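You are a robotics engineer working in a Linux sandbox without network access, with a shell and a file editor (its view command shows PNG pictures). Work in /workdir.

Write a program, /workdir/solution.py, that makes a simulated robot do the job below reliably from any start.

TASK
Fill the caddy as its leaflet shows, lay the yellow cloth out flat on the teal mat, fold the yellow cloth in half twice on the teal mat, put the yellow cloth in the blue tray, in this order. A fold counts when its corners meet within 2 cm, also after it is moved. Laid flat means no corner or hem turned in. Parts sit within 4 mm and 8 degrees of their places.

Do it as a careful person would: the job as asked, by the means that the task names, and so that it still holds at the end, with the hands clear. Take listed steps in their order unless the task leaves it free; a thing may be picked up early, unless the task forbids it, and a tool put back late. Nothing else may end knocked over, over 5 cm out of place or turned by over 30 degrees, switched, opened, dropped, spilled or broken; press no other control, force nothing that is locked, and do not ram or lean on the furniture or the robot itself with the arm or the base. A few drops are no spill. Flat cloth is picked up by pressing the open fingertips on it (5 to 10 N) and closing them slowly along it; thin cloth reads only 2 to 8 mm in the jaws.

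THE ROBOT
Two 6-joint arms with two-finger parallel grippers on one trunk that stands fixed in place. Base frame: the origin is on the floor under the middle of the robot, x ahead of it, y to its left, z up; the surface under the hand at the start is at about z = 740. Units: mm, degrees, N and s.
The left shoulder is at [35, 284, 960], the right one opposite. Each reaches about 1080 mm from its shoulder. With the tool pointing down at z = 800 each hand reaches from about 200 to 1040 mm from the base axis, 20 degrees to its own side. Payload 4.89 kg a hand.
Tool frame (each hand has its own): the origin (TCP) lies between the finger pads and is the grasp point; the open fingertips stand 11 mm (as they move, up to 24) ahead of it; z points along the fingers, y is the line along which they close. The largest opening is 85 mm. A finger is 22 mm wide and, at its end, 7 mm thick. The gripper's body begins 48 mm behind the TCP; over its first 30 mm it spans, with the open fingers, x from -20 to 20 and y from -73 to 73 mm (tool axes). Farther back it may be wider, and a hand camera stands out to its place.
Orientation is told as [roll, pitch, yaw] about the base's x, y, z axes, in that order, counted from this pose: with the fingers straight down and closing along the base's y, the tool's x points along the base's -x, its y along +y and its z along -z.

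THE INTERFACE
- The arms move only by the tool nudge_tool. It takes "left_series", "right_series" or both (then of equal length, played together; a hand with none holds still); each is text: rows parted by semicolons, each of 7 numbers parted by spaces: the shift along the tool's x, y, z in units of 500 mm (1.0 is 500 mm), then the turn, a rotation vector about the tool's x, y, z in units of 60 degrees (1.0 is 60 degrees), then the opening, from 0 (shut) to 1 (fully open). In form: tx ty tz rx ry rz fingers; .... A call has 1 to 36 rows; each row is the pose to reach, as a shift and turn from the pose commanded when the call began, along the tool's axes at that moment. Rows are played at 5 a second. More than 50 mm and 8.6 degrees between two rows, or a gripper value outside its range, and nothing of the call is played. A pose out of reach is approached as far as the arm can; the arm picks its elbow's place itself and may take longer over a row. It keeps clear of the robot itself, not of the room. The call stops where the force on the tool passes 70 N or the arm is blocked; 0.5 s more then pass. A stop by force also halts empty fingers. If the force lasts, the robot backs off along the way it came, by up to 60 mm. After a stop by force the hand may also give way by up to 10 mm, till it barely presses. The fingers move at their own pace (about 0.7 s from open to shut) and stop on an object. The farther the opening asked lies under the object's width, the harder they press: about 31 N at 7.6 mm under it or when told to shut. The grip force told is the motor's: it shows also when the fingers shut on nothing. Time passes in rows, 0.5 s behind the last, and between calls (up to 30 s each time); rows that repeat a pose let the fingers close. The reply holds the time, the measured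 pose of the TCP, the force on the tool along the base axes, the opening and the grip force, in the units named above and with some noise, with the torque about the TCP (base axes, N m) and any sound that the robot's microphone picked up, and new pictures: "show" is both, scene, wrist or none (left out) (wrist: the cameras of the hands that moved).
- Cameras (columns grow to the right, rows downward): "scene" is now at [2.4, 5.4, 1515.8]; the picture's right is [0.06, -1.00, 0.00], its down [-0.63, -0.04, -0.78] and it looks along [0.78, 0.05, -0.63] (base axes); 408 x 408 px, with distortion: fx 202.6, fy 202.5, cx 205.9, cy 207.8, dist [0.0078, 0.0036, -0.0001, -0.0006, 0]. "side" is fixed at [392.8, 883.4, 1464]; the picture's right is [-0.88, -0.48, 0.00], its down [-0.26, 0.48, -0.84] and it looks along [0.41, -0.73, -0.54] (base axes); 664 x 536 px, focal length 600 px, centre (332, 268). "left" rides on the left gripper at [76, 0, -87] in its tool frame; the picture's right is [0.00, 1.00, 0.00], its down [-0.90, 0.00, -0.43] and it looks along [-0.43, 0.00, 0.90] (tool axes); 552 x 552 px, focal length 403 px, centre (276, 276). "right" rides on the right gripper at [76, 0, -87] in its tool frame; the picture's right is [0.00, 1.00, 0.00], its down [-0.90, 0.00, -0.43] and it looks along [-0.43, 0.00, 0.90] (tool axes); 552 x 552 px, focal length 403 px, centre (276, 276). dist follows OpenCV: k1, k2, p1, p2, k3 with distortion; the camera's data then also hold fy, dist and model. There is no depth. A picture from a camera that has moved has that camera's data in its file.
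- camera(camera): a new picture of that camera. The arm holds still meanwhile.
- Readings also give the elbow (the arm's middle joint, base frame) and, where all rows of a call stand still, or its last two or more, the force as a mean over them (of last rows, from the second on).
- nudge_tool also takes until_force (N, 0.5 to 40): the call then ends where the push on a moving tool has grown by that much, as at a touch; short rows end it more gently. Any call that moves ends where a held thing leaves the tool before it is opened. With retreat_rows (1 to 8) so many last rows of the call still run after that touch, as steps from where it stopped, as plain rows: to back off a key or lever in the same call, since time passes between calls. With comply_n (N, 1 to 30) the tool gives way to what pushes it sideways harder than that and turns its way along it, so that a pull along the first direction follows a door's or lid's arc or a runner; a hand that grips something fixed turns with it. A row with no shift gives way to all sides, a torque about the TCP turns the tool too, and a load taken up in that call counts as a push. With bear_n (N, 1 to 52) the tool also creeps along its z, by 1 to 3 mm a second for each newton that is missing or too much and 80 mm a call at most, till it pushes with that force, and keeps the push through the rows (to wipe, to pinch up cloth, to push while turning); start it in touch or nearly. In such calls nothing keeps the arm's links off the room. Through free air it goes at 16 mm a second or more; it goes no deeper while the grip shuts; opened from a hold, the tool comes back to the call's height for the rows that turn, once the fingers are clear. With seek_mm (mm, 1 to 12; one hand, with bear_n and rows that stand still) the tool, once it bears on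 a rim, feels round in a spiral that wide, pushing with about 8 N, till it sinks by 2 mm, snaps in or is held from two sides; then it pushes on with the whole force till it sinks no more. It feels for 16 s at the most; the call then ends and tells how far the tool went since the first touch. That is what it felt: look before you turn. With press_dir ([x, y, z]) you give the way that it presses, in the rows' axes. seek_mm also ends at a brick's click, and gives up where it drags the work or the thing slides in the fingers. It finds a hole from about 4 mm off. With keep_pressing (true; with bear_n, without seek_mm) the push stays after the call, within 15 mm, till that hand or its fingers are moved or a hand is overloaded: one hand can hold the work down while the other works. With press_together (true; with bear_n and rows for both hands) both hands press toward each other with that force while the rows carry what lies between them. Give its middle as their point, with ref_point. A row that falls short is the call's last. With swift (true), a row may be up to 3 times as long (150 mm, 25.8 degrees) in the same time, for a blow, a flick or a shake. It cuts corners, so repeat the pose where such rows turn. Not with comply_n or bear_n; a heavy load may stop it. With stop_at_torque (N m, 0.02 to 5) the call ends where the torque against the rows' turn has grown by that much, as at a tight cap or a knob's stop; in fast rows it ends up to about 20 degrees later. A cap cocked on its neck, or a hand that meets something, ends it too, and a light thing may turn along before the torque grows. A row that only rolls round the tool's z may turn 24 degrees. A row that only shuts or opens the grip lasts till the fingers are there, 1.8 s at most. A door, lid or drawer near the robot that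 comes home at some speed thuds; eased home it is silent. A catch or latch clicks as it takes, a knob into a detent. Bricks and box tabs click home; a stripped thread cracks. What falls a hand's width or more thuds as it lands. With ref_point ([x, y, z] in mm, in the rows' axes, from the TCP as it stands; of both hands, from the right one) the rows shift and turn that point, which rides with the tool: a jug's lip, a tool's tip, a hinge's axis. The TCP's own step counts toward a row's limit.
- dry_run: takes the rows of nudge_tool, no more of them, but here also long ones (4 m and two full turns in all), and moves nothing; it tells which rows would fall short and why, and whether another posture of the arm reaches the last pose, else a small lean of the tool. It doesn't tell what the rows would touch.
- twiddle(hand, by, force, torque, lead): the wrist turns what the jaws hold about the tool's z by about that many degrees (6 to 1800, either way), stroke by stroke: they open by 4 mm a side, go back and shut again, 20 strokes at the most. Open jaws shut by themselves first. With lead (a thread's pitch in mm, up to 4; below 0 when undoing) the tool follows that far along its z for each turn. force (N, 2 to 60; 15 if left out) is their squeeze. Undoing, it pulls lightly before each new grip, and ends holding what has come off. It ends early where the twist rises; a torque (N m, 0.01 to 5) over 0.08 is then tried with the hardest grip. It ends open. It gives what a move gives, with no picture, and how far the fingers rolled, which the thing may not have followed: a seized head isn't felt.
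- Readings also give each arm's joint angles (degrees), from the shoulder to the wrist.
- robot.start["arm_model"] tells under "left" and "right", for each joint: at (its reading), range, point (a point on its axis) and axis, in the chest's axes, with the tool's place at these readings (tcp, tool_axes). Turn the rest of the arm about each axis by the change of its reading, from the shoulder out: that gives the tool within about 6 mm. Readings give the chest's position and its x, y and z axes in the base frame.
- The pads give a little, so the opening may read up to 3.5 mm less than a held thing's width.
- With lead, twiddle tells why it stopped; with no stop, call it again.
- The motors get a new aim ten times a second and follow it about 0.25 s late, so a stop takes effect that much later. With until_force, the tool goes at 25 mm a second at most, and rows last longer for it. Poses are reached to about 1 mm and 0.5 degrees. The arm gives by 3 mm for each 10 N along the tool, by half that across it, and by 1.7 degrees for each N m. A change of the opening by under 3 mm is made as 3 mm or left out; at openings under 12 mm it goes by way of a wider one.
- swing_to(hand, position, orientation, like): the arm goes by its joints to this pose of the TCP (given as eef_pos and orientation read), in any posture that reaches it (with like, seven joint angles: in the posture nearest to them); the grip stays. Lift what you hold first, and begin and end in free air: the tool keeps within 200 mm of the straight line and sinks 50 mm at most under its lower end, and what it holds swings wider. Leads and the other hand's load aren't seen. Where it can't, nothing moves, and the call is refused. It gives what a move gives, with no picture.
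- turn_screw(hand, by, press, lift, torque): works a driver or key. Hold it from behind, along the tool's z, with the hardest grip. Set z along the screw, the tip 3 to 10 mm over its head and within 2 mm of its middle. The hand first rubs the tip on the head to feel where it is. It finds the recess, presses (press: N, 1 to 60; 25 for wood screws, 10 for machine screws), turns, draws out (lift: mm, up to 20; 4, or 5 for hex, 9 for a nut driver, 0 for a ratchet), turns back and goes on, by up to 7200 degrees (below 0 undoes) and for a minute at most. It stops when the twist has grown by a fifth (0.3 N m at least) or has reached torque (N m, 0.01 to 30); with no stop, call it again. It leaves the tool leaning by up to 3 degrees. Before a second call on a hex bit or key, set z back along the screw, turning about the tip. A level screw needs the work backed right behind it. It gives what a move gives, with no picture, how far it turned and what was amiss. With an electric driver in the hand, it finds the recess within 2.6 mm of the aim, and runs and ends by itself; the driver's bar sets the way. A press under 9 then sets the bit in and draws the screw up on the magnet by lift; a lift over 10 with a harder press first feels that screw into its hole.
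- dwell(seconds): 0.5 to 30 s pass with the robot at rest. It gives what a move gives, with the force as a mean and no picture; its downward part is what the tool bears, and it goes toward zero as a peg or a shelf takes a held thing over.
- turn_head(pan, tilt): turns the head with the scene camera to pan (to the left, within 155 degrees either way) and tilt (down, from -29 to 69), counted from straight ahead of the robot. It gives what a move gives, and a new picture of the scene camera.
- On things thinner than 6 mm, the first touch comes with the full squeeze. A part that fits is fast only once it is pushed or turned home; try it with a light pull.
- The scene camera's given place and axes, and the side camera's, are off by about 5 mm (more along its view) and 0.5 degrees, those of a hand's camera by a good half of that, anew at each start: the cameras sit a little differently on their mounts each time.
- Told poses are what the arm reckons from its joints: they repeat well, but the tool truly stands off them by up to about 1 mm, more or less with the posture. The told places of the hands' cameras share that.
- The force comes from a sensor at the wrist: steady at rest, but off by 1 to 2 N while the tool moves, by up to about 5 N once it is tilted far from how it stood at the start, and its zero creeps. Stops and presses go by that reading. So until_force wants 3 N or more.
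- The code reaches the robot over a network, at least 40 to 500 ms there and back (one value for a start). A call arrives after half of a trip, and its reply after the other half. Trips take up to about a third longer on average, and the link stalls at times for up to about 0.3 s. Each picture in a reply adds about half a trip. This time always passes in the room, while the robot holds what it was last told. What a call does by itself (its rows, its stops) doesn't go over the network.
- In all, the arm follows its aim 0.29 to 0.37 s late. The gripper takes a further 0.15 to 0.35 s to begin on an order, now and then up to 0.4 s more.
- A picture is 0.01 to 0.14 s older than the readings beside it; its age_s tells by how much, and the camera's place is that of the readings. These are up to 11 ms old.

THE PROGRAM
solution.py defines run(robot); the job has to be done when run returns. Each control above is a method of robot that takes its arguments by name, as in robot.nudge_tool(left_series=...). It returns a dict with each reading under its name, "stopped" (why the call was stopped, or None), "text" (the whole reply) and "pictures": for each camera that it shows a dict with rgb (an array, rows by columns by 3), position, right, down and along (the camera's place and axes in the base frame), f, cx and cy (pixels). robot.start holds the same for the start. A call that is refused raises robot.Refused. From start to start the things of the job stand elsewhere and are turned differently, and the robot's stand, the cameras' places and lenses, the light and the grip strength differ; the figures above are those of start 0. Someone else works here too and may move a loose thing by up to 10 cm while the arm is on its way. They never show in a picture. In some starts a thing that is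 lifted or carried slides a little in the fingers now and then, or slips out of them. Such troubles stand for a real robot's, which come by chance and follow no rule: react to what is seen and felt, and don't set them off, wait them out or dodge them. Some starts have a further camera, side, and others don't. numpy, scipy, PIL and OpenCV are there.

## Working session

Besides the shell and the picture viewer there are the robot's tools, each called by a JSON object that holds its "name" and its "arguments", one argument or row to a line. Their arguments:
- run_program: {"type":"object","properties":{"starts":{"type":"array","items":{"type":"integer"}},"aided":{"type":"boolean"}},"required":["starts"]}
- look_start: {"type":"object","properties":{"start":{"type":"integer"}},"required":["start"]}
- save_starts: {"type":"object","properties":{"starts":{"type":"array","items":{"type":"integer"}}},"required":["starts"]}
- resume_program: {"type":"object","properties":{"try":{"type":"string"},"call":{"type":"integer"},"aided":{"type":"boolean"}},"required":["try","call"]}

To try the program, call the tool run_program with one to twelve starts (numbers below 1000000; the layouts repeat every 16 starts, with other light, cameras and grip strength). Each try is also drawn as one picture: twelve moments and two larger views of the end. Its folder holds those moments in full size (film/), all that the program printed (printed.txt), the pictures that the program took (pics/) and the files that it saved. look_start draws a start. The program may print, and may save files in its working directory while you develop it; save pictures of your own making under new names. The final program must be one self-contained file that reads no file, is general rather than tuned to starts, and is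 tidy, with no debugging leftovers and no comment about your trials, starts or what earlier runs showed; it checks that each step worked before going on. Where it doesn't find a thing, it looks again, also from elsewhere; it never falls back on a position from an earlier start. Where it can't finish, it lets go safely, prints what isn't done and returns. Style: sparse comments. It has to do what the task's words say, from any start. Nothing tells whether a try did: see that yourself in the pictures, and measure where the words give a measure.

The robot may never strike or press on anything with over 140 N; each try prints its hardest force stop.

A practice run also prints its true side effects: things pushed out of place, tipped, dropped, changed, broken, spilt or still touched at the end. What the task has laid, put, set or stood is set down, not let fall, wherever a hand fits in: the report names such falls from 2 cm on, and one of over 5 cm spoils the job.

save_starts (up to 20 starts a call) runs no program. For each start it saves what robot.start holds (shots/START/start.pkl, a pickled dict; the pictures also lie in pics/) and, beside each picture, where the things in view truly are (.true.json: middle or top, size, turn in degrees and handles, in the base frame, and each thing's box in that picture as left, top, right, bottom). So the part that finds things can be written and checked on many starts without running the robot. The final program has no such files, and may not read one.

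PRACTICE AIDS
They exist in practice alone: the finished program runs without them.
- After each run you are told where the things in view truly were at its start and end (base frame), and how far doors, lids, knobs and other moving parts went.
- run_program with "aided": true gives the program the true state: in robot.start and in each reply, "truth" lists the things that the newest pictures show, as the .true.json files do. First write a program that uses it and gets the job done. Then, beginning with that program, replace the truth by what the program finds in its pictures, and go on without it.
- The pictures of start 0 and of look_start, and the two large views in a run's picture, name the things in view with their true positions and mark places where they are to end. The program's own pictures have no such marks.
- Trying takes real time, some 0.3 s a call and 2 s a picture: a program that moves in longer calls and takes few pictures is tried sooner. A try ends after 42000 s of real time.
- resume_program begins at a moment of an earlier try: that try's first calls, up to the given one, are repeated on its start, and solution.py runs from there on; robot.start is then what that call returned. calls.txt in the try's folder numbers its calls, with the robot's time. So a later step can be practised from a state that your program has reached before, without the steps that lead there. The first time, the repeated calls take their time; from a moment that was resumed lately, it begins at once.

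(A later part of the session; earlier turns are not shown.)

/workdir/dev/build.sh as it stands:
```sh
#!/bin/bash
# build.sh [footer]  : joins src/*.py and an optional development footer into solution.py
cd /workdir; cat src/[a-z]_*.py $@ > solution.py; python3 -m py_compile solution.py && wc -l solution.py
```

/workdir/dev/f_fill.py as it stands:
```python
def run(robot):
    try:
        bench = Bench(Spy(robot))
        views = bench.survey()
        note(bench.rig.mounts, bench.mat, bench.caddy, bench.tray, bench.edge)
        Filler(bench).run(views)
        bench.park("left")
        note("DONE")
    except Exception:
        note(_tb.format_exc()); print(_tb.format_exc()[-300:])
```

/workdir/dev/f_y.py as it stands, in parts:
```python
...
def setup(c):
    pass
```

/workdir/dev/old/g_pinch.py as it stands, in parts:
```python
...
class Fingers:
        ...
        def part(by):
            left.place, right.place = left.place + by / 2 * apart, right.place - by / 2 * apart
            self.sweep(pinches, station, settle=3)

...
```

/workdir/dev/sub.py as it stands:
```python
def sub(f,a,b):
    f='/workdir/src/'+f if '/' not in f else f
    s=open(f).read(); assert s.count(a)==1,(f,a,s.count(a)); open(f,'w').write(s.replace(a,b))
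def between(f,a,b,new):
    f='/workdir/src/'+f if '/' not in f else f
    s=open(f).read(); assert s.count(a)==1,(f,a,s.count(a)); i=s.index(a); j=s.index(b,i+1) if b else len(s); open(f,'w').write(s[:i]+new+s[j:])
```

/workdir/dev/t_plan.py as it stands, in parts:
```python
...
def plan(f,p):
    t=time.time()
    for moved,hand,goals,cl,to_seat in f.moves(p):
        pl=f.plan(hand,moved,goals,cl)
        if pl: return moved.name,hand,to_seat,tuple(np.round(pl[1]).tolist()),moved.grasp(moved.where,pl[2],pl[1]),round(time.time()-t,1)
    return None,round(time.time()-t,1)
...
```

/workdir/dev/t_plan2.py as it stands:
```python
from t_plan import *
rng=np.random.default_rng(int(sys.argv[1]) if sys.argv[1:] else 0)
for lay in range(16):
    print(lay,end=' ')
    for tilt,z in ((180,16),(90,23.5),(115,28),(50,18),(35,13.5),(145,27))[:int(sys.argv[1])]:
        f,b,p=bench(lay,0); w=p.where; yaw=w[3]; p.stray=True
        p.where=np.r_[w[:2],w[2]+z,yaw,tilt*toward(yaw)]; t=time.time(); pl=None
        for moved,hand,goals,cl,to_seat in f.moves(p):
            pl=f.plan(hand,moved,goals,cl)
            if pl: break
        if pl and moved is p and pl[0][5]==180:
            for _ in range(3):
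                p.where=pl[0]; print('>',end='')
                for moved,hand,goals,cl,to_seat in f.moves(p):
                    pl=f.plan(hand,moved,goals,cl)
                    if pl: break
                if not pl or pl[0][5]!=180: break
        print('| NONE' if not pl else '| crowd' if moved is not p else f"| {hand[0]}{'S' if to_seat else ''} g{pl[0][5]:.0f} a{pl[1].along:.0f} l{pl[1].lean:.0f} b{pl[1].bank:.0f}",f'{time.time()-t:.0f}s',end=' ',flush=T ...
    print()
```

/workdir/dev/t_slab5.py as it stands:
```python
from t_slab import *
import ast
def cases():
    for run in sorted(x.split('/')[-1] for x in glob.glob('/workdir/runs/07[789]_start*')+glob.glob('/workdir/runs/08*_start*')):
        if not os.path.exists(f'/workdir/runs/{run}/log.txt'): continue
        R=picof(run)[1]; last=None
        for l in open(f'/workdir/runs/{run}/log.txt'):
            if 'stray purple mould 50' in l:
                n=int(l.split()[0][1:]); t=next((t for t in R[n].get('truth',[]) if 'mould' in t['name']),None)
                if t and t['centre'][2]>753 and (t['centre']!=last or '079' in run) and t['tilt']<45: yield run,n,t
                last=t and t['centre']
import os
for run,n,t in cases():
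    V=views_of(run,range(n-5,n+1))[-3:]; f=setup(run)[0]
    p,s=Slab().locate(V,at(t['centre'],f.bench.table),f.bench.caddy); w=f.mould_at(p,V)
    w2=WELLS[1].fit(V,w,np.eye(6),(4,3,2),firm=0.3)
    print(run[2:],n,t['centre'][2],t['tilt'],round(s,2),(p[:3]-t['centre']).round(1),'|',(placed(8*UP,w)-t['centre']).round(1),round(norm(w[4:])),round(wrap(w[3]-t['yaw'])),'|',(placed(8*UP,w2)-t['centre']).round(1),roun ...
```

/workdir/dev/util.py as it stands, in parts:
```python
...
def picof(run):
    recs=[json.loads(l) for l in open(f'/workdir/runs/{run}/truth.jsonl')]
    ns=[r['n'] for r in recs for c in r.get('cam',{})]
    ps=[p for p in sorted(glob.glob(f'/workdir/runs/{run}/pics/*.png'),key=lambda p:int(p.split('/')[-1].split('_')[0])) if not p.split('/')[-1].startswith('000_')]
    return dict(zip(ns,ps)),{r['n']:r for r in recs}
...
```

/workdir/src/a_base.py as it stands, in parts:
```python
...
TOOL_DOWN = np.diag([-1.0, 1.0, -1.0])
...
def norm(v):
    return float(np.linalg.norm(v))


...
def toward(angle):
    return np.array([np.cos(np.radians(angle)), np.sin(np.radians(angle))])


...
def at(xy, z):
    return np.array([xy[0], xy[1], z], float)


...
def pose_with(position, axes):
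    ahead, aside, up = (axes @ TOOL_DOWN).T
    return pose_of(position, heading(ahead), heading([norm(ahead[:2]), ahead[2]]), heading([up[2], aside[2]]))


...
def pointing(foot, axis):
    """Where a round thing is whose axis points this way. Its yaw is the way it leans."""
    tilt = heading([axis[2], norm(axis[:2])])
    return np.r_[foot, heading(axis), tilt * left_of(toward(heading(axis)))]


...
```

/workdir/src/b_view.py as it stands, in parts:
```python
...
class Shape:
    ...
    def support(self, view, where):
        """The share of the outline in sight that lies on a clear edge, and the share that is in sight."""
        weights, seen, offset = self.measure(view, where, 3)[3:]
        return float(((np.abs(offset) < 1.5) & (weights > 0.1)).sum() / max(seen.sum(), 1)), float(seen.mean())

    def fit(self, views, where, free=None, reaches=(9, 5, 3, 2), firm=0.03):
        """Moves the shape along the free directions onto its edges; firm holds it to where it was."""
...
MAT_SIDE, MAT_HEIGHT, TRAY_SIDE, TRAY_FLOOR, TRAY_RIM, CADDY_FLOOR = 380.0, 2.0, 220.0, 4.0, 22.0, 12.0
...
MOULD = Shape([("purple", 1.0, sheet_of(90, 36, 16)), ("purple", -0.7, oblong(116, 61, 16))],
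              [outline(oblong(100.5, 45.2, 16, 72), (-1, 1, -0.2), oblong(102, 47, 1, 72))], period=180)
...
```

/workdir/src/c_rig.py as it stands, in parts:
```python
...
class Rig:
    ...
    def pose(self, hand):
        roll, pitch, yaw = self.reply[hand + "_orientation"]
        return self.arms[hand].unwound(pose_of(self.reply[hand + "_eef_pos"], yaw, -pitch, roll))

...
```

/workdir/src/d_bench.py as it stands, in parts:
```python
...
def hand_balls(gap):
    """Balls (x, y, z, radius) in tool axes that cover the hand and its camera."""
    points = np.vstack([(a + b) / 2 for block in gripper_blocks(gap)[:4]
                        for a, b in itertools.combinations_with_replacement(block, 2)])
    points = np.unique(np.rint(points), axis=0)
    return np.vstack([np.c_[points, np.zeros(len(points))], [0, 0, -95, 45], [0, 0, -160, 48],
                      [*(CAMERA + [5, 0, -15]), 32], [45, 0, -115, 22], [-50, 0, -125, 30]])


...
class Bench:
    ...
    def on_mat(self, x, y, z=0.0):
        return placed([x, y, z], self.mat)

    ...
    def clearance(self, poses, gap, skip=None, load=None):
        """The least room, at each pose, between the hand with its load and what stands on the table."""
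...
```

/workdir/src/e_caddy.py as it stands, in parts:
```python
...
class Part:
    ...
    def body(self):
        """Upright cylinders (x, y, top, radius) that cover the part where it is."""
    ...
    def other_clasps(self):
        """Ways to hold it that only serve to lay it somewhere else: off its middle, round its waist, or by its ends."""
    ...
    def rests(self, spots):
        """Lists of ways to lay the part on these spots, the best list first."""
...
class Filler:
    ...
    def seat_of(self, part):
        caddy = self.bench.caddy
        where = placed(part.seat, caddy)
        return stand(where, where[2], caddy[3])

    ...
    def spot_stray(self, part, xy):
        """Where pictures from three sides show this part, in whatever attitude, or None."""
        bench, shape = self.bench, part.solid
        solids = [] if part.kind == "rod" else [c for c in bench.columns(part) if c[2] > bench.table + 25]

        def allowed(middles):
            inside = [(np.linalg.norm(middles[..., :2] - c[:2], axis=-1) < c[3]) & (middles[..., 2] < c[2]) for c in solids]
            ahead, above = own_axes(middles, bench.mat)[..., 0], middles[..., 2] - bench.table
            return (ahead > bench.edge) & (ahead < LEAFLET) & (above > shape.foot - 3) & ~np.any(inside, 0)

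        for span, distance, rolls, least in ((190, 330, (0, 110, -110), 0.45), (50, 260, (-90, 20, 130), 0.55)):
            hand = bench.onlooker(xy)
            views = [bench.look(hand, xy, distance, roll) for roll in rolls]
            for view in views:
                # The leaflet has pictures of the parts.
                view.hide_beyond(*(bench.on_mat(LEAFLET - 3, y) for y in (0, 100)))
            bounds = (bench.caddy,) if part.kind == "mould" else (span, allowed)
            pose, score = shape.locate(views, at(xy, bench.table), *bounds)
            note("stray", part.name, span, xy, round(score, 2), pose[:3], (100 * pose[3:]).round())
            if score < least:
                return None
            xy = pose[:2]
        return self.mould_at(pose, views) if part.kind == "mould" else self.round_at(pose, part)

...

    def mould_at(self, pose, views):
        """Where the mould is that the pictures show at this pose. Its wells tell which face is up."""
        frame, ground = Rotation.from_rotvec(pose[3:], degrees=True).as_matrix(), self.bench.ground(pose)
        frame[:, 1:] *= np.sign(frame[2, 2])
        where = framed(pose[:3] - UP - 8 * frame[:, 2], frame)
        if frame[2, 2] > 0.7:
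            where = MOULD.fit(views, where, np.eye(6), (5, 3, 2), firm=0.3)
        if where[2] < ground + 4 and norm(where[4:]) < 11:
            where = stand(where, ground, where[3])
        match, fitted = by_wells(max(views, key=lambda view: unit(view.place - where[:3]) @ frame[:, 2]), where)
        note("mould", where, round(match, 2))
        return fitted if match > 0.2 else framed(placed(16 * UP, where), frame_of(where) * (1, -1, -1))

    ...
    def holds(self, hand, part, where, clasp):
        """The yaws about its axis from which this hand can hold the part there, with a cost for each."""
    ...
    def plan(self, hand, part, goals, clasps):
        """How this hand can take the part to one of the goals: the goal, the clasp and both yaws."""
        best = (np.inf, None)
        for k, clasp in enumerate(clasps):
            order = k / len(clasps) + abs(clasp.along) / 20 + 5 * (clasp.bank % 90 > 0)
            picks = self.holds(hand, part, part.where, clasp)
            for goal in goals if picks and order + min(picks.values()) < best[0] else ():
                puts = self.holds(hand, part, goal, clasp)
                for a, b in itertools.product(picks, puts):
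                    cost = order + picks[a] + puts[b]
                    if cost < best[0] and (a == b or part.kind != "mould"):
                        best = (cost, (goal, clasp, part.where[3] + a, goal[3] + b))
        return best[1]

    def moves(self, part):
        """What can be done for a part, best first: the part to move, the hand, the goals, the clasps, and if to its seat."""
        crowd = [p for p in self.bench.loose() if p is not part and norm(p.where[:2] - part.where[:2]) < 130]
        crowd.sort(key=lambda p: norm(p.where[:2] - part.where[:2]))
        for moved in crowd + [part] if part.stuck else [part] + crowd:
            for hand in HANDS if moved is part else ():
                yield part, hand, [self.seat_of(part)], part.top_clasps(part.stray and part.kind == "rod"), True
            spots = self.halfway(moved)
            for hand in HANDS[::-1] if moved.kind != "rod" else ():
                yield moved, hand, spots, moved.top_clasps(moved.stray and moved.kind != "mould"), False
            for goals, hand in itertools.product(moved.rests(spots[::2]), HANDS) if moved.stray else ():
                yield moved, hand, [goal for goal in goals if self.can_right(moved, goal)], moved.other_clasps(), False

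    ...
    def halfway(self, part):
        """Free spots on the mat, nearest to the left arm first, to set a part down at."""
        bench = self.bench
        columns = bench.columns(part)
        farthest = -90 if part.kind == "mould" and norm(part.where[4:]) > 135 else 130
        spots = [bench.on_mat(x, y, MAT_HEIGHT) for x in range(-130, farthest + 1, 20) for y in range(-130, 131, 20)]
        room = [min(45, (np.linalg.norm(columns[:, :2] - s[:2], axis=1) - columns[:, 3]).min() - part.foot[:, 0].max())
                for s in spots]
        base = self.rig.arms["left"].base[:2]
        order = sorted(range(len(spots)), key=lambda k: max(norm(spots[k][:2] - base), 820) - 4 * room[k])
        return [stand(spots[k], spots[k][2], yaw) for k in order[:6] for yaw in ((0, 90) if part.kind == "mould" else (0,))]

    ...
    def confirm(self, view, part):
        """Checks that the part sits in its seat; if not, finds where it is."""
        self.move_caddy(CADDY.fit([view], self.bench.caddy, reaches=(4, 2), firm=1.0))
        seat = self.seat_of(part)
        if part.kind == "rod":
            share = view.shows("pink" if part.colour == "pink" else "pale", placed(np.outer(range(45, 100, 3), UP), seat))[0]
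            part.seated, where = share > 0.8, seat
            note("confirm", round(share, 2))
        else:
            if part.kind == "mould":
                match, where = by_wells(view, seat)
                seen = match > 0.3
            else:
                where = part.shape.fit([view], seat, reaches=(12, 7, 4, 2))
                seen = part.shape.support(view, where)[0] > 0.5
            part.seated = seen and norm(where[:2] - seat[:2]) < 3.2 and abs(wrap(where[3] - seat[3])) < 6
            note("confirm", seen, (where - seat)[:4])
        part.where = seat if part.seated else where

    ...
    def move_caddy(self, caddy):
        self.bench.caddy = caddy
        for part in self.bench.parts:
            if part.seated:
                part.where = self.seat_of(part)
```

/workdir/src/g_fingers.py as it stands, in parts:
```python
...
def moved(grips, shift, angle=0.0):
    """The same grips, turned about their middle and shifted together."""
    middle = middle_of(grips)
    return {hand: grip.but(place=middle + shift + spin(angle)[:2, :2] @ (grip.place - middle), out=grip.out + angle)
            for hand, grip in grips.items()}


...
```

```bash
cd /workdir/dev; python3 - <<'E'
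from sub import *
sub('e_caddy.py','''        if frame[2, 2] > 0.7:
            where = MOULD.fit(views, where, np.eye(6), (5, 3, 2), firm=0.3)
        if where[2] < ground + 4 and norm(where[4:]) < 11:''','''        seat = self.seat_of(part)
        starts = [where] * bool(frame[2, 2] > 0.7) + [seat, seat + 4 * Z] * (norm(pose[:3] - seat[:3]) < 20)
        where = max((MOULD.fit(views, start, np.eye(6), (7, 4, 2), firm=0.3) for start in starts), default=where,
                    key=lambda fitted: sum(MOULD.support(view, fitted)[0] for view in views))
        if where[2] < ground + 3 and norm(where[4:]) < 11:''')
sub('e_caddy.py','def mould_at(self, pose, views):','def mould_at(self, pose, part, views):')
sub('e_caddy.py','self.mould_at(pose, views)','self.mould_at(pose, part, views)')
E
sed -i 's/mould_at(p,V)/mould_at(p,f.bench.parts[0],V)/' t_slab5.py; sed -i 's/self, pose, views)/self, pose, part_, views)/g' f_mould.py; python3 t_slab5.py 2>&1 | grep -v "^mould" | tail -40 | cut -d'|' -f1,2
```

```text
7_start5 386 770.0 2 0.75 [-0.8  0.8  2.7] | [-0.1 -0.7  0.6] 4 0 
7_start5 410 765.0 0 0.64 [-1.3  0.6  5.3] | [-0.6  0.7  0.9] 6 0 
7_start9 272 802.0 17 0.81 [-0.4  1.1  0.5] | [-0.5  0.4  0.2] 17 0 
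7_start9 417 769.0 0 0.76 [0.3 1.1 0.9] | [-0.1  0.3 -1.3] 3 0 
7_start9 441 765.0 5 0.75 [-3.  -1.   3.9] | [-1.2 -0.1 -0.2] 4 0 
8_start0 127 759.0 31 0.85 [ 0.1 -0.3  0.7] | [ 0.1  0.5 -0.8] 31 0 
8_start0 255 772.0 0 0.86 [0.5 0.4 0. ] | [ 0.   0.2 -0.9] 0 0 
8_start0 279 767.0 7 0.78 [-0.3 -1.5 -0.6] | [ 0.5 -0.3 -0.9] 8 0 
8_start12 309 769.0 24 0.94 [-0.3 -0.1  0.1] | [-1.1  0.9 -0.9] 23 -1 
8_start12 332 768.0 22 0.88 [ 0.4 -0.3  0.6] | [-0.4  0.3 -0.3] 22 0 
8_start12 351 768.0 20 0.79 [-0.4 -0.3 -0.2] | [-1.1  0.2 -1.1] 20 0 
8_start12 370 768.0 16 0.78 [ 0.2 -0.   0.8] | [-0.8  0.3 -0.6] 16 -1 
8_start12 389 768.0 18 0.79 [ 1.3 -0.2  0.7] | [-0.8 -0.3 -1.2] 17 -1 
8_start12 408 771.0 4 0.75 [0.7 0.4 0.4] | [ 0.1  0.2 -1.1] 5 0 
8_start12 432 771.0 3 0.92 [1.  0.2 0.3] | [ 0.2  0.8 -0.9] 5 0 
8_start2 363 765.0 0 0.72 [0.9 0.5 1.4] | [-0.6  0.7  0.6] 0 0 
8_start7 308 777.0 38 0.99 [0.2 1.7 1. ] | [ 0.8  0.9 -0.1] 38 -6 
8_start7 333 772.0 0 0.75 [0.1 0.7 2. ] | [0.9 0.7 0.2] 1 0 
9_start1 79 760.0 0 1.0 [-3.2  2.4  4.3] | [0.6 0.7 0.3] 0 0 
9_start1 94 760.0 0 0.99 [-3.   2.   4.9] | [0.6 0.7 0.3] 0 0 
9_start1 110 760.0 0 1.0 [-3.2  3.1  4.4] | [0.8 0.6 0.3] 0 0 
9_start1 126 760.0 0 0.99 [-1.1 -3.7  4.9] | [0.9 0.1 0.3] 0 0 
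9_start14 53 765.0 9 0.72 [-0.3 -0.2  1.7] | [ 0.7 -0.1 -0.1] 6 -1 
9_start8 51 764.0 6 0.99 [-1.1 -0.7  2. ] | [ 0.6 -0.2 -0.3] 4 0 
9_start8 66 764.0 6 0.99 [-0.3 -1.3  0.3] | [ 0.5 -0.2 -0.4] 4 1 
9_start8 90 764.0 6 0.99 [-0.9 -0.5  1.9] | [ 0.7 -0.6 -3.4] 0 1 
```

```bash
cd /workdir/dev; cat t_plan.py; cat t_round.py; python3 - <<'E'
from sub import *
between('e_caddy.py','''            for goals, hand in itertools.product(moved.rests''','''        base = self.rig.arms["left"].base[:2]''','''            for goals in moved.rests(spots[::2]) if moved.stray else ():
                goals = [goal for goal in goals if self.can_right(moved, goal)]
                for hand in HANDS:
                    yield moved, hand, goals, moved.other_clasps(), False

    def can_right(self, part, where):
        """Whether a part laid so leaves room for a hand that leans in steeply to turn it up."""
        if part.kind != "mould":
            return any(self.holds(hand, part, where, part.clasp._replace(lean=lean)) for hand in HANDS for lean in (47, -47))
        steep = part.clasp._replace(lean=133, height=9.0)
        return norm(where[4:]) < 135 or any(yaw in self.holds(hand, part, where, steep._replace(along=along))
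                                            for hand in HANDS for yaw, along in ((0, -30), (180, 30)))

    def halfway(self, part):
        """Free spots on the mat, nearest to the left arm first. A part that has fallen over needs room before it too."""
        bench, tilt = self.bench, norm(part.where[4:])
        columns = bench.columns(part)
        columns = np.vstack([columns + (ahead, 0, 0, 0) for ahead in ((0, 50, 100, 150) if tilt > 45 else (0,))])
        farthest = -90 if part.kind == "mould" and tilt > 135 else 130
        spots = [bench.on_mat(x, y, MAT_HEIGHT) for x in range(-130, farthest + 1, 20) for y in range(-130, 131, 20)]
        room = [min(45, (np.linalg.norm(columns[:, :2] - s[:2], axis=1) - columns[:, 3]).min() - part.foot[:, 0].max())
                for s in spots]
''')
sub('e_caddy.py','for k, clasp in enumerate(clasps):\n            order','for k, clasp in enumerate(clasps if goals else ()):\n            order')
E
```

```text
from t_lie import *
def bench(lay,k):
    class Rb: start=pickle.load(open(f'/workdir/shots/{lay}/start.pkl','rb'))
    b=Bench(Rb); T=truth(lay); f=Filler(b); y0=T['teal mat']['top'][1]
    b.mat=stand((820,y0),740); b.tray=stand((730,y0-335),740); b.edge=-240.
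    b.caddy=stand(T["pouring caddy"]["centre"],740,T["pouring caddy"]["yaw"]); b.block=stand(T["rod block"]["centre"],740,T["rod block"]["yaw"])
    for i,p in enumerate(b.parts):
        t=next(t for n,t in T.items() if (n.startswith(p.colour) or p.kind=='mould') and p.kind in n and 'block' not in n)
        p.where,p.seated=(f.seat_of(p),True) if i<k else (stand(t['centre'],745 if p.kind=='rod' else 742,t['yaw']*(p.kind=='mould')),False)
    return f,b,b.parts[k]
def plan(f,p):
    t=time.time()
    for moved,hand,goals,cl,to_seat in f.moves(p):
        pl=f.plan(hand,moved,goals,cl)
        if pl: return moved.name,hand,to_seat,tuple(np.round(pl[1]).tolist()),moved.grasp(moved.where,pl[2],pl[1]),round(time.time()-t,1)
    return None,round(time.time()-t,1)
if __name__=='__main__':
  if len(sys.argv)>1:
    for a in sys.argv[2:]:
        s,n=map(int,a.split(':')); run=f'{sys.argv[1]}_start{s}'
        l=next(l for l in open(f'/workdir/runs/{run}/log.txt') if l.startswith(f'[{n} ') and 'found' in l); w=l.split('found ')[1].split()
        k=['purple mould','white pot','pink pot','white cup','pink cup','white rod','pink rod'].index(' '.join(w[:2]))
        f,b,p=bench(s%16,k); b0=setup(run)[0].bench; b.caddy,b.mat,b.table=b0.caddy,b0.mat,b0.table; f.move_caddy(b.caddy)
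        p.where=np.array([float(x) for x in re.findall(r'-?[\d.]+',l.split('[')[2])]); p.stray=True
        print(a,p.where,plan(f,p))
  else:
    for lay in range(16):
        print(lay,end=' ')
        for k in range(7):
            f,b,p=bench(lay,k); r=plan(f,p); print('NONE' if r[0] is None else f"{r[1][0]}{'S' if r[2] else 'm'}{r[3][5]:.0f}{'!'*(r[0]!=p.name)}",end=' ')
        print()
from t_lie import *
ims=[]
N['note']=lambda *a: print(*a)
for run,ks,k,xy in (('064_start74',(103,105),5,(948,356)),('064_start75',(110,112),4,(905,60)),('064_start70',(179,181),4,(691,68)),('064_start70',(74,76),1,(691,68)),('064_start70',(151,153),4,(771,460))):
    P,R=picof(run); f,m,g=setup(run); b=f.bench; p=b.parts[k]; b.edge=-240; lay=int(run[9:])%16
    class Rb: start=pickle.load(open(f'/workdir/shots/{lay}/start.pkl','rb'))
    b.rig=f.rig=Rig(Rb); T=truth(lay); b.block=stand(T["rod block"]["centre"],742,T["rod block"]["yaw"])
    for q in b.parts[:k]: q.where,q.seated=f.seat_of(q),True
    vs=[View(pic(P[n]),g,m,85) for n in ks]; it=itertools.cycle(vs)
    b.onlooker=lambda xy:'left'; b.look=lambda *a: next(it)
    t=time.time(); p.where=stand(xy,740); p.where=f.spot_stray(p,np.array(xy)); p.stray=True; print(p.where,round(time.time()-t,1))
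    t=time.time()
    for moved,hand,goals,grips,to_seat in f.moves(p):
        pl=f.plan(hand,moved,goals,grips)
        if pl: print(hand,to_seat,pl,p.grasp(p.where,pl[2],pl[1]),round(time.time()-t,1)); break
    for v in vs:
        im=v.rgb.clip(0,255).astype(np.uint8).copy(); im[v.edge_distances.min(0)==0]=(0,0,255)
        a=tilt_of(p.where)[:,2]; w=np.r_[p.where[:3]+a*p.height/2,a]
        cv2.polylines(im,[(p.round.picture(v,w[None])[0][0]*16).astype(np.int32)],True,(0,255,0),1,cv2.LINE_AA,4); ims.append(im)
sheet(ims[:2]+ims[8:9],3,scale=.9)
```

```bash
cd /workdir/dev; nproc; cat > t_plan3.py <<'E'
from t_plan import *
from multiprocessing import Pool
def one(lay):
    rng=np.random.default_rng(lay); out=[]
    for k in (1,1,2,3,4,5):
        f,b,p=bench(lay,k); p.stray=True
        for _ in range(100):
            s=b.on_mat(*rng.uniform(-170,170,2),2); way=rng.uniform(0,360); foot,flare=p.solid.foot,p.solid.top-p.solid.foot
            p.where=pointing(s+at(-p.height/2*toward(way),foot),at(p.height*toward(way),flare))
            C=b.columns(p); B=p.body()
            if (np.linalg.norm(C[:,None,:2]-B[:,:2],axis=2)-C[:,None,3]-B[:,3]).min()>0: break
        o=''; t=time.time()
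        for _ in range(8):
            for moved,hand,goals,cl,to_seat in f.moves(p):
                pl=f.plan(hand,moved,goals,cl)
                if pl: break
            if not pl: o+='X'; break
            o+='S' if to_seat else 'c' if moved is not p else 'l' if norm(pl[0][4:])>45 else 'u'
            if to_seat: break
            moved.where=pl[0]; moved.stray=norm(pl[0][4:])>45
        out.append(f'{o:9s}')
    return f'{lay:2d} '+' '.join(out)
with Pool(4) as P: print('\n'.join(P.map(one,range(16))))
E
export OMP_NUM_THREADS=1 OPENBLAS_NUM_THREADS=1; time timeout 550 python3 t_plan3.py
```

```text
2
 0 luS       uS        uS        luS       uS        S        
 1 uS        uS        uS        uS        uS        lS       
 2 luS       luS       luS       uS        uS        S        
 3 uS        uS        uS        uS        uS        lS       
 4 luS       luS       luS       luS       luS       lS       
 5 uS        luS       uS        uS        uS        lS       
 6 luS       luS       uS        uS        uS        lS       
 7 luS       uS        luS       uS        uS        lS       
 8 luS       uS        luS       uS        uS        S        
 9 uS        luS       luS       uS        uS        lS       
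10 cluS      uS        uS        uS        luS       lS       
11 uS        luS       luS       uS        luS       S        
12 luS       luS       uS        uS        luS       S        
13 luS       luS       luS       luS       uS        lS       
14 uS        uS        luS       luS       uS        S        
15 luS       luS       luS       luS       luS       lS       
real	2m23.158s
user	4m40.335s
sys	0m0.585s
```

```bash
cd /workdir/dev; export OMP_NUM_THREADS=1 OPENBLAS_NUM_THREADS=1; time timeout 550 python3 t_plan2.py 3 | cut -c1-130
```

```text
0 | l g67 a30 l133 b0 2s | l g52 a0 l0 b90 3s | r g52 a0 l0 b-90 4s 
1 | r g67 a-30 l133 b0 3s | l g52 a0 l0 b-90 2s | l g52 a0 l0 b-90 2s 
2 | r g67 a-30 l133 b0 4s | l g52 a0 l0 b-90 1s | l g52 a0 l0 b-90 2s 
3 | l g67 a24 l133 b0 3s | l g52 a0 l0 b90 3s | l g52 a0 l0 b90 2s 
4 | l g67 a30 l137 b0 2s | l g52 a0 l0 b90 3s >| l g67 a-18 l223 b0 7s 
5 >| l g67 a-30 l133 b0 9s | l g52 a0 l0 b-90 1s | l g52 a0 l0 b-90 2s 
6 | l g67 a-30 l133 b0 2s | l g52 a0 l0 b-90 3s | l g52 a0 l0 b-90 2s 
7 | l g67 a-12 l227 b0 1s | l g52 a0 l0 b-90 1s | l g52 a0 l0 b-90 2s 
8 | l g67 a30 l133 b0 3s | l g52 a0 l0 b-90 2s | l g52 a0 l0 b-90 3s 
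9 >| r g67 a12 l223 b0 9s | l g52 a0 l0 b90 3s | l g52 a-30 l0 b90 3s 
10 | l g67 a30 l133 b0 3s | l g52 a0 l0 b90 3s | l g52 a0 l0 b90 3s 
11 >| l g67 a-12 l223 b0 8s | r g52 a0 l0 b-90 3s | l g52 a-30 l0 b90 1s 
12 >| l g67 a30 l133 b0 7s | l g52 a0 l0 b90 3s | l g52 a0 l0 b90 3s 
13 | l g67 a-30 l133 b0 3s | l g52 a0 l0 b-90 3s | l g52 a0 l0 b-90 3s 
14 | l g67 a-30 l137 b0 3s | l g52 a0 l0 b-90 3s | l g52 a0 l0 b-90 3s 
15 | l g67 a30 l137 b0 2s | l g52 a0 l0 b90 3s | l g52 a0 l0 b90 3s 
real	2m38.639s
user	2m38.406s
sys	0m0.198s
```

```bash
cd /workdir; dev/build.sh dev/f_common.py dev/f_slip.py dev/f_fill.py
```

```text
2466 solution.py
```

{"name": "run_program", "arguments": {
  "starts": [4,10,11,13],
  "aided": true
}}

```text
start 4: the program ran to its end; ended at 1722 s after 690 calls; force stops 0; side effects: none; picture: runs/080_start4/film.png
truly, at the start (base frame, mm): pouring caddy middle [876.0, 397.0, 762.0], turned -30.0 degrees; three-well mould middle [870.0, 27.0, 750.0], turned 90.0 degrees; pink silicone cup middle [750.0, 107.0, 773.0], turned -6.0 degrees; pink mica pot middle [736.0, -65.0, 762.0], turned 111.0 degrees; pink stirring rod middle [673.0, 272.0, 800.0], turned 5.0 degrees; white silicone cup middle [656.0, 150.0, 773.0], turned -59.0 degrees; white mica pot middle [900.0, 182.0, 762.0], turned 57.0 degrees; white stirring rod middle [669.0, 328.0, 800.0], turned 5.0 degrees; yellow cloth middle [992.0, -373.0, 761.0], its own corners [[938.0, -397.0, 747.0], [1024.0, -474.0, 755.0], [1074.0, -416.0, 786.0], [963.0, -240.0, 741.0]], 25% lying open; teal mat top [820.0, 0.0, 742.0], turned -90.0 degrees; pour tray top [730.0, -335.0, 744.0], turned -90.0 degrees; rod block middle [671.0, 300.0, 757.0],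 turned -85.0 degrees; blue tray middle [730.0, -335.0, 751.0], turned -90.0 degrees
truly, at the end (base frame, mm): pouring caddy middle [876.0, 397.0, 762.0], turned -30.0 degrees; three-well mould middle [852.0, 356.0, 760.0], turned -30.0 degrees; pink silicone cup middle [830.0, 472.0, 783.0], turned -78.0 degrees; pink mica pot middle [779.0, 399.0, 772.0], turned 59.0 degrees; pink stirring rod middle [864.0, 438.0, 756.0], turned -179.0 degrees; white silicone cup middle [965.0, 393.0, 783.0], turned -45.0 degrees; white mica pot middle [927.0, 312.0, 772.0], turned -86.0 degrees; white stirring rod middle [922.0, 427.0, 807.0], turned 130.0 degrees; yellow cloth middle [992.0, -373.0, 761.0], its own corners [[938.0, -397.0, 747.0], [1024.0, -474.0, 755.0], [1074.0, -416.0, 786.0], [963.0, -240.0, 741.0]], 25% lying open; teal mat top [820.0, 0.0, 742.0], turned -90.0 degrees; pour tray top [730.0, -335.0, 744.0], turned -90.0 degrees; rod block middle [671.0, 300.0, 757.0], turned -85.0 degrees; blue tray middle [730.0, -335.0, 751.0], turned -90.0 degrees

start 10: the program ran to its end; ended at 1670 s after 606 calls; force stops 0; side effects: none; picture: runs/080_start10/film.png
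truly, at the start (base frame, mm): pouring caddy middle [911.0, 379.0, 762.0], turned -98.0 degrees; three-well mould middle [624.0, -85.0, 750.0], turned -128.0 degrees; pink silicone cup middle [897.0, -70.0, 773.0], turned -158.0 degrees; pink mica pot middle [830.0, 149.0, 762.0], turned 12.0 degrees; pink stirring rod middle [684.0, 283.0, 800.0], turned 15.0 degrees; white silicone cup middle [740.0, -137.0, 773.0], turned -103.0 degrees; white mica pot middle [758.0, -47.0, 762.0], turned -63.0 degrees; white stirring rod middle [669.0, 338.0, 800.0], turned 15.0 degrees; yellow cloth middle [938.0, -380.0, 765.0], its own corners [[866.0, -401.0, 742.0], [942.0, -492.0, 746.0], [889.0, -453.0, 769.0], [926.0, -274.0, 741.0]], 21% lying open; teal mat top [820.0, 0.0, 742.0], turned -90.0 degrees; pour tray top [730.0, -335.0, 744.0], turned -90.0 degrees; rod block middle [676.0, 311.0, 757.0], turned -75.0 degrees; blue tray middle [730.0, -335.0, 751.0], turned -90.0 degrees
truly, at the end (base frame, mm): pouring caddy middle [912.0, 379.0, 762.0], turned -98.0 degrees; three-well mould middle [865.0, 385.0, 760.0], turned -98.0 degrees; pink silicone cup middle [963.0, 450.0, 783.0], turned 19.0 degrees; pink mica pot middle [876.0, 470.0, 772.0], turned 116.0 degrees; pink stirring rod middle [943.0, 400.0, 757.0], turned 120.0 degrees; white silicone cup middle [943.0, 296.0, 783.0], turned -46.0 degrees; white mica pot middle [854.0, 300.0, 772.0], turned -162.0 degrees; white stirring rod middle [959.0, 347.0, 807.0], turned 82.0 degrees; yellow cloth middle [938.0, -380.0, 765.0], its own corners [[866.0, -401.0, 742.0], [942.0, -492.0, 746.0], [889.0, -453.0, 769.0], [926.0, -274.0, 741.0]], 21% lying open; teal mat top [820.0, 0.0, 742.0], turned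 -90.0 degrees; pour tray top [730.0, -335.0, 744.0], turned -90.0 degrees; rod block middle [676.0, 311.0, 757.0], turned -75.0 degrees; blue tray middle [730.0, -335.0, 751.0], turned -90.0 degrees

start 11: the program ran to its end; ended at 1438 s after 581 calls; force stops 0; side effects: none; picture: runs/080_start11/film.png
truly, at the start (base frame, mm): pouring caddy middle [874.0, 144.0, 762.0], turned 143.0 degrees; three-well mould middle [943.0, -182.0, 750.0], turned -42.0 degrees; pink silicone cup middle [784.0, -338.0, 773.0], turned 67.0 degrees; pink mica pot middle [784.0, -256.0, 762.0], turned 27.0 degrees; pink stirring rod middle [630.0, 22.0, 800.0], turned -5.0 degrees; white silicone cup middle [872.0, -64.0, 773.0], turned 111.0 degrees; white mica pot middle [771.0, -146.0, 762.0], turned 103.0 degrees; white stirring rod middle [635.0, 78.0, 800.0], turned -5.0 degrees; yellow cloth middle [1008.0, -530.0, 767.0], its own corners [[928.0, -543.0, 749.0], [989.0, -647.0, 748.0], [1004.0, -607.0, 780.0], [997.0, -400.0, 741.0]], 21% lying open; teal mat top [820.0, -200.0, 742.0], turned -90.0 degrees; pour tray top [730.0, -535.0, 744.0], turned -90.0 degrees; rod block middle [633.0, 50.0, 757.0], turned -95.0 degrees; blue tray middle [730.0, -535.0, 751.0], turned -90.0 degrees
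truly, at the end (base frame, mm): pouring caddy middle [874.0, 144.0, 762.0], turned 143.0 degrees; three-well mould middle [902.0, 182.0, 760.0], turned 143.0 degrees; pink silicone cup middle [911.0, 64.0, 783.0], turned 14.0 degrees; pink mica pot middle [970.0, 130.0, 772.0], turned -42.0 degrees; pink stirring rod middle [863.0, 90.0, 807.0], turned 160.0 degrees; white silicone cup middle [787.0, 157.0, 783.0], turned 76.0 degrees; white mica pot middle [834.0, 233.0, 772.0], turned 148.0 degrees; white stirring rod middle [825.0, 118.0, 807.0], turned -60.0 degrees; yellow cloth middle [1008.0, -530.0, 767.0], its own corners [[928.0, -543.0, 749.0], [989.0, -647.0, 748.0], [1004.0, -607.0, 780.0], [997.0, -400.0, 741.0]], 21% lying open; teal mat top [820.0, -200.0, 742.0], turned -90.0 degrees; pour tray top [730.0, -535.0, 744.0], turned -90.0 degrees; rod block middle [653.0, 49.0, 757.0], turned -101.0 degrees; caddy leaflet middle [1164.0, 37.0, 873.0], turned -89.0 degrees

start 13: the program ran to its end; ended at 1347 s after 555 calls; force stops 0; side effects: none; picture: runs/080_start13/film.png
truly, at the start (base frame, mm): pouring caddy middle [886.0, 447.0, 762.0], turned -160.0 degrees; three-well mould middle [793.0, -15.0, 750.0], turned 20.0 degrees; pink silicone cup middle [831.0, 171.0, 773.0], turned 139.0 degrees; pink mica pot middle [658.0, 106.0, 762.0], turned -159.0 degrees; pink stirring rod middle [658.0, 333.0, 800.0], turned 21.0 degrees; white silicone cup middle [937.0, 131.0, 773.0], turned -99.0 degrees; white mica pot middle [703.0, 209.0, 762.0], turned -118.0 degrees; white stirring rod middle [637.0, 385.0, 800.0], turned 21.0 degrees; yellow cloth middle [985.0, -227.0, 764.0], its own corners [[918.0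, -233.0, 741.0], [997.0, -319.0, 745.0], [968.0, -317.0, 741.0], [972.0, -110.0, 741.0]], 20% lying open; teal mat top [820.0, 100.0, 742.0], turned -90.0 degrees; pour tray top [730.0, -235.0, 744.0], turned -90.0 degrees; rod block middle [648.0, 359.0, 757.0], turned -69.0 degrees; blue tray middle [730.0, -235.0, 751.0], turned -90.0 degrees
truly, at the end (base frame, mm): pouring caddy middle [887.0, 447.0, 762.0], turned -160.0 degrees; three-well mould middle [871.0, 492.0, 760.0], turned -160.0 degrees; pink silicone cup middle [974.0, 434.0, 783.0], turned -65.0 degrees; pink mica pot middle [951.0, 520.0, 772.0], turned 29.0 degrees; pink stirring rod middle [926.0, 409.0, 807.0], turned -118.0 degrees; white silicone cup middle [827.0, 381.0, 783.0], turned -50.0 degrees; white mica pot middle [789.0, 462.0, 772.0], turned -81.0 degrees; white stirring rod middle [880.0, 392.0, 807.0], turned 50.0 degrees; yellow cloth middle [985.0, -227.0, 764.0], its own corners [[918.0, -233.0, 741.0], [997.0, -319.0, 745.0], [968.0, -317.0, 741.0], [972.0, -110.0, 741.0]], 20% lying open; teal mat top [820.0, 100.0, 742.0], turned -90.0 degrees; pour tray top [730.0, -235.0, 744.0], turned -90.0 degrees; rod block middle [648.0, 359.0, 757.0], turned -69.0 degrees; blue tray middle [730.0, -235.0, 751.0], turned -90.0 degrees
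```

```bash
cd /workdir; f(){ sed -E 's/ [0-9]+s [0-9]+r\]/]/; s/purple mould //; s/\.0\b//g' | cut -c1-140; }; for n in 4 10; do echo == $n; awk '/bring pink rod/{p=1} p' runs/080_start$n/log.txt | grep -E "bring|LOST|DROPPED|stopped|GIVEN|down|gripped|confirm|found" | f | head -30; done; grep -c DROPPED runs/080_start*/log.txt; grep GIVEN runs/080_start*/log.txt | f
```

```text
== 4
[474] bring pink rod left True (9, 7, 92, 10, 0, 0, 0, 19) 0 649 [673.5 272.2 745.8 0 0 0 ] | 
[479] gripped 8.8 31.8 None | 
[481] DROPPED pink rod 14 16 | 
[481] LOST [886.2 441.8 808 -70.6 0.1 -0.3] | 
[500] found pink rod True [864.4 494 757.3 -89.7 90 0.5] | 
[500] bring pink rod left False (9, 7, 77, 10, 0, -90, 0, 10) 90 360 [864.4 494 757.3 -89.7 90 0.5] | 
[503] stopped stopped in row 6 (left hand): the force on the tool changed by as much as was asked; the commanded pose now lies on the row's 
[521] found pink rod True [864.5 494.1 757.3 -89.8 90 0.3] | 
[521] bring pink rod left False (9, 7, 77, 10, 0, -90, 0, 10) 90 360 [864.5 494.1 757.3 -89.8 90 0.3] | 
[524] stopped stopped in row 6 (left hand): the force on the tool changed by as much as was asked; the commanded pose now lies on the row's 
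[542] found pink rod True [864.4 493.4 757.3 -89.8 90 0.3] | 
[542] bring pink rod left False (9, 7, 77, 10, 0, -90, 0, 6) 90 360 [864.4 493.4 757.3 -89.8 90 0.3] | 
[545] stopped stopped in row 6 (left hand): the force on the tool changed by as much as was asked; the commanded pose now lies on the row's 
[563] found pink rod True [864.1 494.5 757.3 -89.6 90 0.7] | 
[563] bring pink rod left False (9, 7, 77, 10, 0, -90, 0, 10) 90 360 [864.1 494.5 757.3 -89.6 90 0.7] | 
[566] stopped stopped in row 6 (left hand): the force on the tool changed by as much as was asked; the commanded pose now lies on the row's 
[584] found pink rod True [864.9 493.9 757.3 -90.1 90 -0.1] | 
[584] bring pink rod left False (9, 7, 77, 10, 0, -90, 0, 6) 90 360 [864.9 493.9 757.3 -90.1 90 -0.1] | 
[587] stopped stopped in row 6 (left hand): the force on the tool changed by as much as was asked; the commanded pose now lies on the row's 
[605] found pink rod True [864.4 493.6 757.3 -89.8 90 0.3] | 
[605] bring pink rod left False (9, 7, 77, 10, 0, -90, 0, 6) 90 360 [864.4 493.6 757.3 -89.8 90 0.3] | 
[608] stopped stopped in row 6 (left hand): the force on the tool changed by as much as was asked; the commanded pose now lies on the row's 
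[626] found pink rod True [864.7 494.2 757.3 -90 90 0.1] | 
[626] bring pink rod left False (9, 7, 77, 10, 0, -90, 0, 10) 90 360 [864.7 494.2 757.3 -90 90 0.1] | 
[629] stopped stopped in row 6 (left hand): the force on the tool changed by as much as was asked; the commanded pose now lies on the row's 
[647] found pink rod True [864.4 495.3 757.3 -89.8 90 0.3] | 
[647] bring pink rod left False (9, 7, 77, 10, 0, -90, 0, 10) 90 360 [864.4 495.3 757.3 -89.8 90 0.3] | 
[650] stopped stopped in row 6 (left hand): the force on the tool changed by as much as was asked; the commanded pose now lies on the row's 
[668] found pink rod True [864.6 493 757.3 -89.8 90 0.3] | 
[668] bring pink rod left False (9, 7, 77, 10, 0, -90, 0, 6) 90 360 [864.6 493 757.3 -89.8 90 0.3] | 
== 10
[390] bring pink rod left True (9, 7, 92, 10, 0, -9, 0, 19) 0 503 [684.7 284.1 745.5 0 0 0 ] | 
[395] gripped 8.8 14.6 None | 
[397] DROPPED pink rod 15 20 | 
[397] LOST [942.2 399.1 807.9 135.6 0.1 -0.3] | 
[416] found pink rod True [896.3 373.1 757 30 -44.9 78 ] | 
[416] bring pink rod left False (9, 7, 33, 10, 0, 90, 0, 10) 30 180 [896.3 373.1 757 30 -44.9 78 ] | 
[419] stopped stopped in row 3 (left hand): the force on the tool changed by as much as was asked; the commanded pose now lies on the row's 
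[437] found pink rod True [896.5 373.2 757 30.5 -45.6 77.6] | 
[437] bring pink rod left False (9, 7, 33, 10, 0, 90, 0, 10) 30 180 [896.5 373.2 757 30.5 -45.6 77.6] | 
[440] stopped stopped in row 3 (left hand): the force on the tool changed by as much as was asked; the commanded pose now lies on the row's 
[458] found pink rod True [895.8 372.9 757 30 -45 78 ] | 
[458] bring pink rod left False (9, 7, 33, 10, 0, 90, 0, 10) 30 180 [895.8 372.9 757 30 -45 78 ] | 
[461] stopped stopped in row 3 (left hand): the force on the tool changed by as much as was asked; the commanded pose now lies on the row's 
[479] found pink rod True [895.5 372.8 757 30.1 -45.1 77.9] | 
[479] bring pink rod left False (9, 7, 33, 10, 0, 90, 0, 10) 30 180 [895.5 372.8 757 30.1 -45.1 77.9] | 
[482] stopped stopped in row 4 (left hand): the force on the tool changed by as much as was asked; the commanded pose now lies on the row's 
[500] found pink rod True [895.8 372.8 757 30.2 -45.2 77.8] | 
[500] bring pink rod left False (9, 7, 33, 10, 0, 90, 0, 10) 30 180 [895.8 372.8 757 30.2 -45.2 77.8] | 
[503] stopped stopped in row 4 (left hand): the force on the tool changed by as much as was asked; the commanded pose now lies on the row's 
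[521] found pink rod True [895.5 373.1 757 29.9 -44.9 78 ] | 
[521] bring pink rod left False (9, 7, 33, 10, 0, 90, 0, 10) 30 180 [895.5 373.1 757 29.9 -44.9 78 ] | 
[524] stopped stopped in row 5 (left hand): the force on the tool changed by as much as was asked; the commanded pose now lies on the row's 
[542] found pink rod True [896.2 373.3 757 29.8 -44.7 78.1] | 
[542] bring pink rod left False (9, 7, 33, 10, 0, 90, 0, 10) 30 180 [896.2 373.3 757 29.8 -44.7 78.1] | 
[545] stopped stopped in row 4 (left hand): the force on the tool changed by as much as was asked; the commanded pose now lies on the row's 
[563] found pink rod True [896.5 373.2 757 30 -45.1 77.9] | 
[563] bring pink rod left False (9, 7, 33, 10, 0, 90, 0, 10) 30 180 [896.5 373.2 757 30 -45.1 77.9] | 
[566] stopped stopped in row 4 (left hand): the force on the tool changed by as much as was asked; the commanded pose now lies on the row's 
[584] found pink rod True [896.1 373 757 30.1 -45.1 77.9] | 
[584] bring pink rod left False (9, 7, 33, 10, 0, 90, 0, 10) 30 180 [896.1 373 757 30.1 -45.1 77.9] | 
runs/080_start10/log.txt:7
runs/080_start11/log.txt:7
runs/080_start13/log.txt:7
runs/080_start4/log.txt:7
runs/080_start10/log.txt:[605] GIVEN UP pink rod too many tries [943, 400, 757], 90, 120) | 
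runs/080_start4/log.txt:[689] GIVEN UP pink rod too many tries [864, 438, 756], 90, -179) | 
```

```bash
cd /workdir/dev; cat > t_lane.py <<'E'
from t_plan import *
ims=[]
for s,n,w in ((4,503,[864.4,494,757.3,-89.7,90,0.5]),(4,545,[864.4,493.4,757.3,-89.8,90,0.3]),(10,419,[896.3,373.1,757,30,-44.9,78]),(10,524,[895.5,373.1,757,29.9,-44.9,78])):
    run=f'080_start{s}'; f,b,p=bench(s,6); b0=setup(run)[0].bench; b.caddy,b.mat,b.table=b0.caddy,b0.mat,b0.table; f.move_caddy(b.caddy)
    p.where=np.array(w,float); p.stray=True
    R=picof(run)[1]; r=R[n]; A=Rotation.from_euler('xyz',r['left_orientation'],degrees=True).as_matrix()@TOOL_DOWN; P=np.array(r['left_eef_pos'])
    F=np.array(r['left_wrist_force'])-R[n-1]['left_wrist_force']; M=np.array(r['left_ft_torque'])-R[n-1]['left_ft_torque']
    print(s,n,P,r['left_orientation'],r['left_finger_gap'],'F',(F@A).round(1),'M',(M@A).round(2),'room',b.clearance([pose_with(P,A)],r['left_finger_gap'],p).round(1))
    for q in b.parts[1:6]:
        c=q.body()[0]; print('   ',q.name,((c[:3]-P)@A).round(),c[3])
    print('  white rod',[ (t['centre'],t['tilt']) for k in (n-3,n+5) for t in R[k].get('truth',[]) or [] if t['name']=='white stirring rod'])
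E
python3 t_lane.py; sed -n 1,14p ../src/b_view.py
```

```text
4 503 [864.  416.7 804.1] [0.0, 0.1, 90.4] 18.9 F [ 0.3  3.1 -2.4] M [0.3 0.  0. ] room [10.1]
    white pot [105. -62.  10.] 21.0
    pink pot [15. 85. 10.] 21.0
    white cup [  25. -101.  -11.] 28.0
    pink cup [-56.  32. -11.] 28.0
    white rod [-10. -59. -59.] 5.0
  white rod [([922.0, 428.0, 807.0], 0), ([922.0, 428.0, 807.0], 0)]
4 545 [865.2 417.  803.4] [-0.3, -0.1, 90.3] 14.8 F [ 0.3  2.7 -0.1] M [ 0.2 -0.  -0. ] room [9.4]
    white pot [105. -61.  10.] 21.0
    pink pot [16. 86.  9.] 21.0
    white cup [  25. -100.  -11.] 28.0
    pink cup [-56.  33. -11.] 28.0
    white rod [-10. -58. -59.] 5.0
  white rod [([922.0, 428.0, 807.0], 0), ([922.0, 428.0, 807.0], 0)]
10 419 [924.8 390.  817.1] [-0.1, 0.0, 29.9] 18.9 F [-0.1  0.2  0.2] M [ 0.  0. -0.] room [4.6]
    white pot [105. -43.  24.] 21.0
    pink pot [ 1. 94. 23.] 21.0
    white cup [ 30. -90.   3.] 28.0
    pink cup [-65.  34.   3.] 28.0
    white rod [ -9. -52. -45.] 5.0
  white rod [([958.0, 348.0, 807.0], 180), ([960.0, 347.0, 807.0], 177)]
10 524 [924.5 390.8 813.3] [-0.6, 0.0, 30.1] 18.5 F [ 0.4  2.2 -0.8] M [ 0.2 -0.1  0. ] room [4.7]
    white pot [106. -43.  20.] 21.0
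    pink pot [ 1. 94. 19.] 21.0
    white cup [ 30. -91.  -0.] 28.0
    pink cup [-65.  33.  -2.] 28.0
    white rod [ -9. -53. -49.] 5.0
  white rod [([958.0, 347.0, 807.0], 177), ([959.0, 347.0, 807.0], 177)]

# ---------------------------------------------------------------- the gripper's shape

WIDE = 85.0
CAMERA = np.array([76.0, 0.0, -87.0])
CAMERA_TILT = 25.5
CAMERA_AXES = turn([0, 1, 0], -CAMERA_TILT) @ spin(90.0)


def tip_ahead(gap):
    """How far the fingertips stand ahead of the TCP."""
    return 24.4 - 57 * (1 - np.sqrt(1 - ((gap / 2 - 5) / 58.5) ** 2))
```

```bash
cd /workdir/dev; python3 - <<'E'
from sub import *
sub('d_bench.py','''    return np.vstack([np.c_[points, np.zeros(len(points))], [0, 0, -95, 45],''','''    knuckles = [(x, side * y, z, 8) for x in (-11, 0, 11) for side in (-1, 1)
                for y, z in ((0.37 * gap + 35, -52), (0.29 * gap + 42, -66))]
    return np.vstack([np.c_[points, np.zeros(len(points))], knuckles, [0, 0, -95, 45],''')
E
cat >> t_lane.py <<'E'
    print('  PLAN',plan(f,p))
E
python3 t_lane.py | grep -E "room|PLAN"; python3 t_plan.py | tr '\n' '|'
```

```text
4 503 [864.  416.7 804.1] [0.0, 0.1, 90.4] 18.9 F [ 0.3  3.1 -2.4] M [0.3 0.  0. ] room [-0.7]
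  PLAN ('pink rod', 'left', False, (9.0, 7.0, 77.0, 10.0, 0.0, -90.0, 0.0, 6.0), array([863.1, 417. , 779.3,  90.3,   0. , -10. ]), 3.3)
4 545 [865.2 417.  803.4] [-0.3, -0.1, 90.3] 14.8 F [ 0.3  2.7 -0.1] M [ 0.2 -0.  -0. ] room [-1.]
  PLAN ('pink rod', 'left', False, (9.0, 7.0, 77.0, 10.0, 0.0, -90.0, 0.0, 6.0), array([862.9, 416.4, 779.3,  90.2,   0. , -10. ]), 3.8)
10 419 [924.8 390.  817.1] [-0.1, 0.0, 29.9] 18.9 F [-0.1  0.2  0.2] M [ 0.  0. -0.] room [-1.3]
  PLAN ('pink rod', 'left', False, (9.0, 7.0, 33.0, 10.0, 0.0, 90.0, 0.0, 6.0), array([924. , 391.1, 779. ,  29.9,  -0. ,  -9.9]), 2.3)
10 524 [924.5 390.8 813.3] [-0.6, 0.0, 30.1] 18.5 F [ 0.4  2.2 -0.8] M [ 0.2 -0.1  0. ] room [-1.]
  PLAN ('pink rod', 'left', False, (9.0, 7.0, 33.0, 10.0, 0.0, 90.0, 0.0, 6.0), array([923.2, 391.1, 779. ,  29.9,  -0. , -10. ]), 2.4)
0 lS0 lS0 lS0 lS17 lS0 lS0 lS0 |1 lm-17 lS0 lS0 lS0 lS0 lS0 lS0 |2 lS0 lS0 lS9 lS0 lS0 lS0 lS0 |3 lS0 lS0 lS9 lS0 lS0 lS0 lS0 |4 lS0 lS0 lS0 lS0 lS0 lS0 lS0 |5 lS0 lS0 lS9 lS0 lS0 lS0 lS0 |6 lS9 lS0 lS0 lS0 lS9 lS-9 lS-9 |7 lS0 lS0 lS9 lS0 lS0 lS0 lS0 |8 lS0 lS0 lS9 lS0 lS0 lS0 lS0 |9 lS17 lS0 lS0 lS0 lS0 lS0 lS0 |10 lS0 lS0 lS0 lS0 lS17 lS-9 lS-9 |11 rm9 lS0 lS25 lS9 rS17 lS0 lS0 |12 lS0 lS0 lS9 lS0 lS0 lS0 lS0 |13 lS0 lS0 lS0 lS9 lS9 lS0 lS0 |14 lS0 lS0 lS0 lS0 lS0 lS0 lS0 |15 lS0 lS0 lS9 lS0 lS9 lS0 lS0 |
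```

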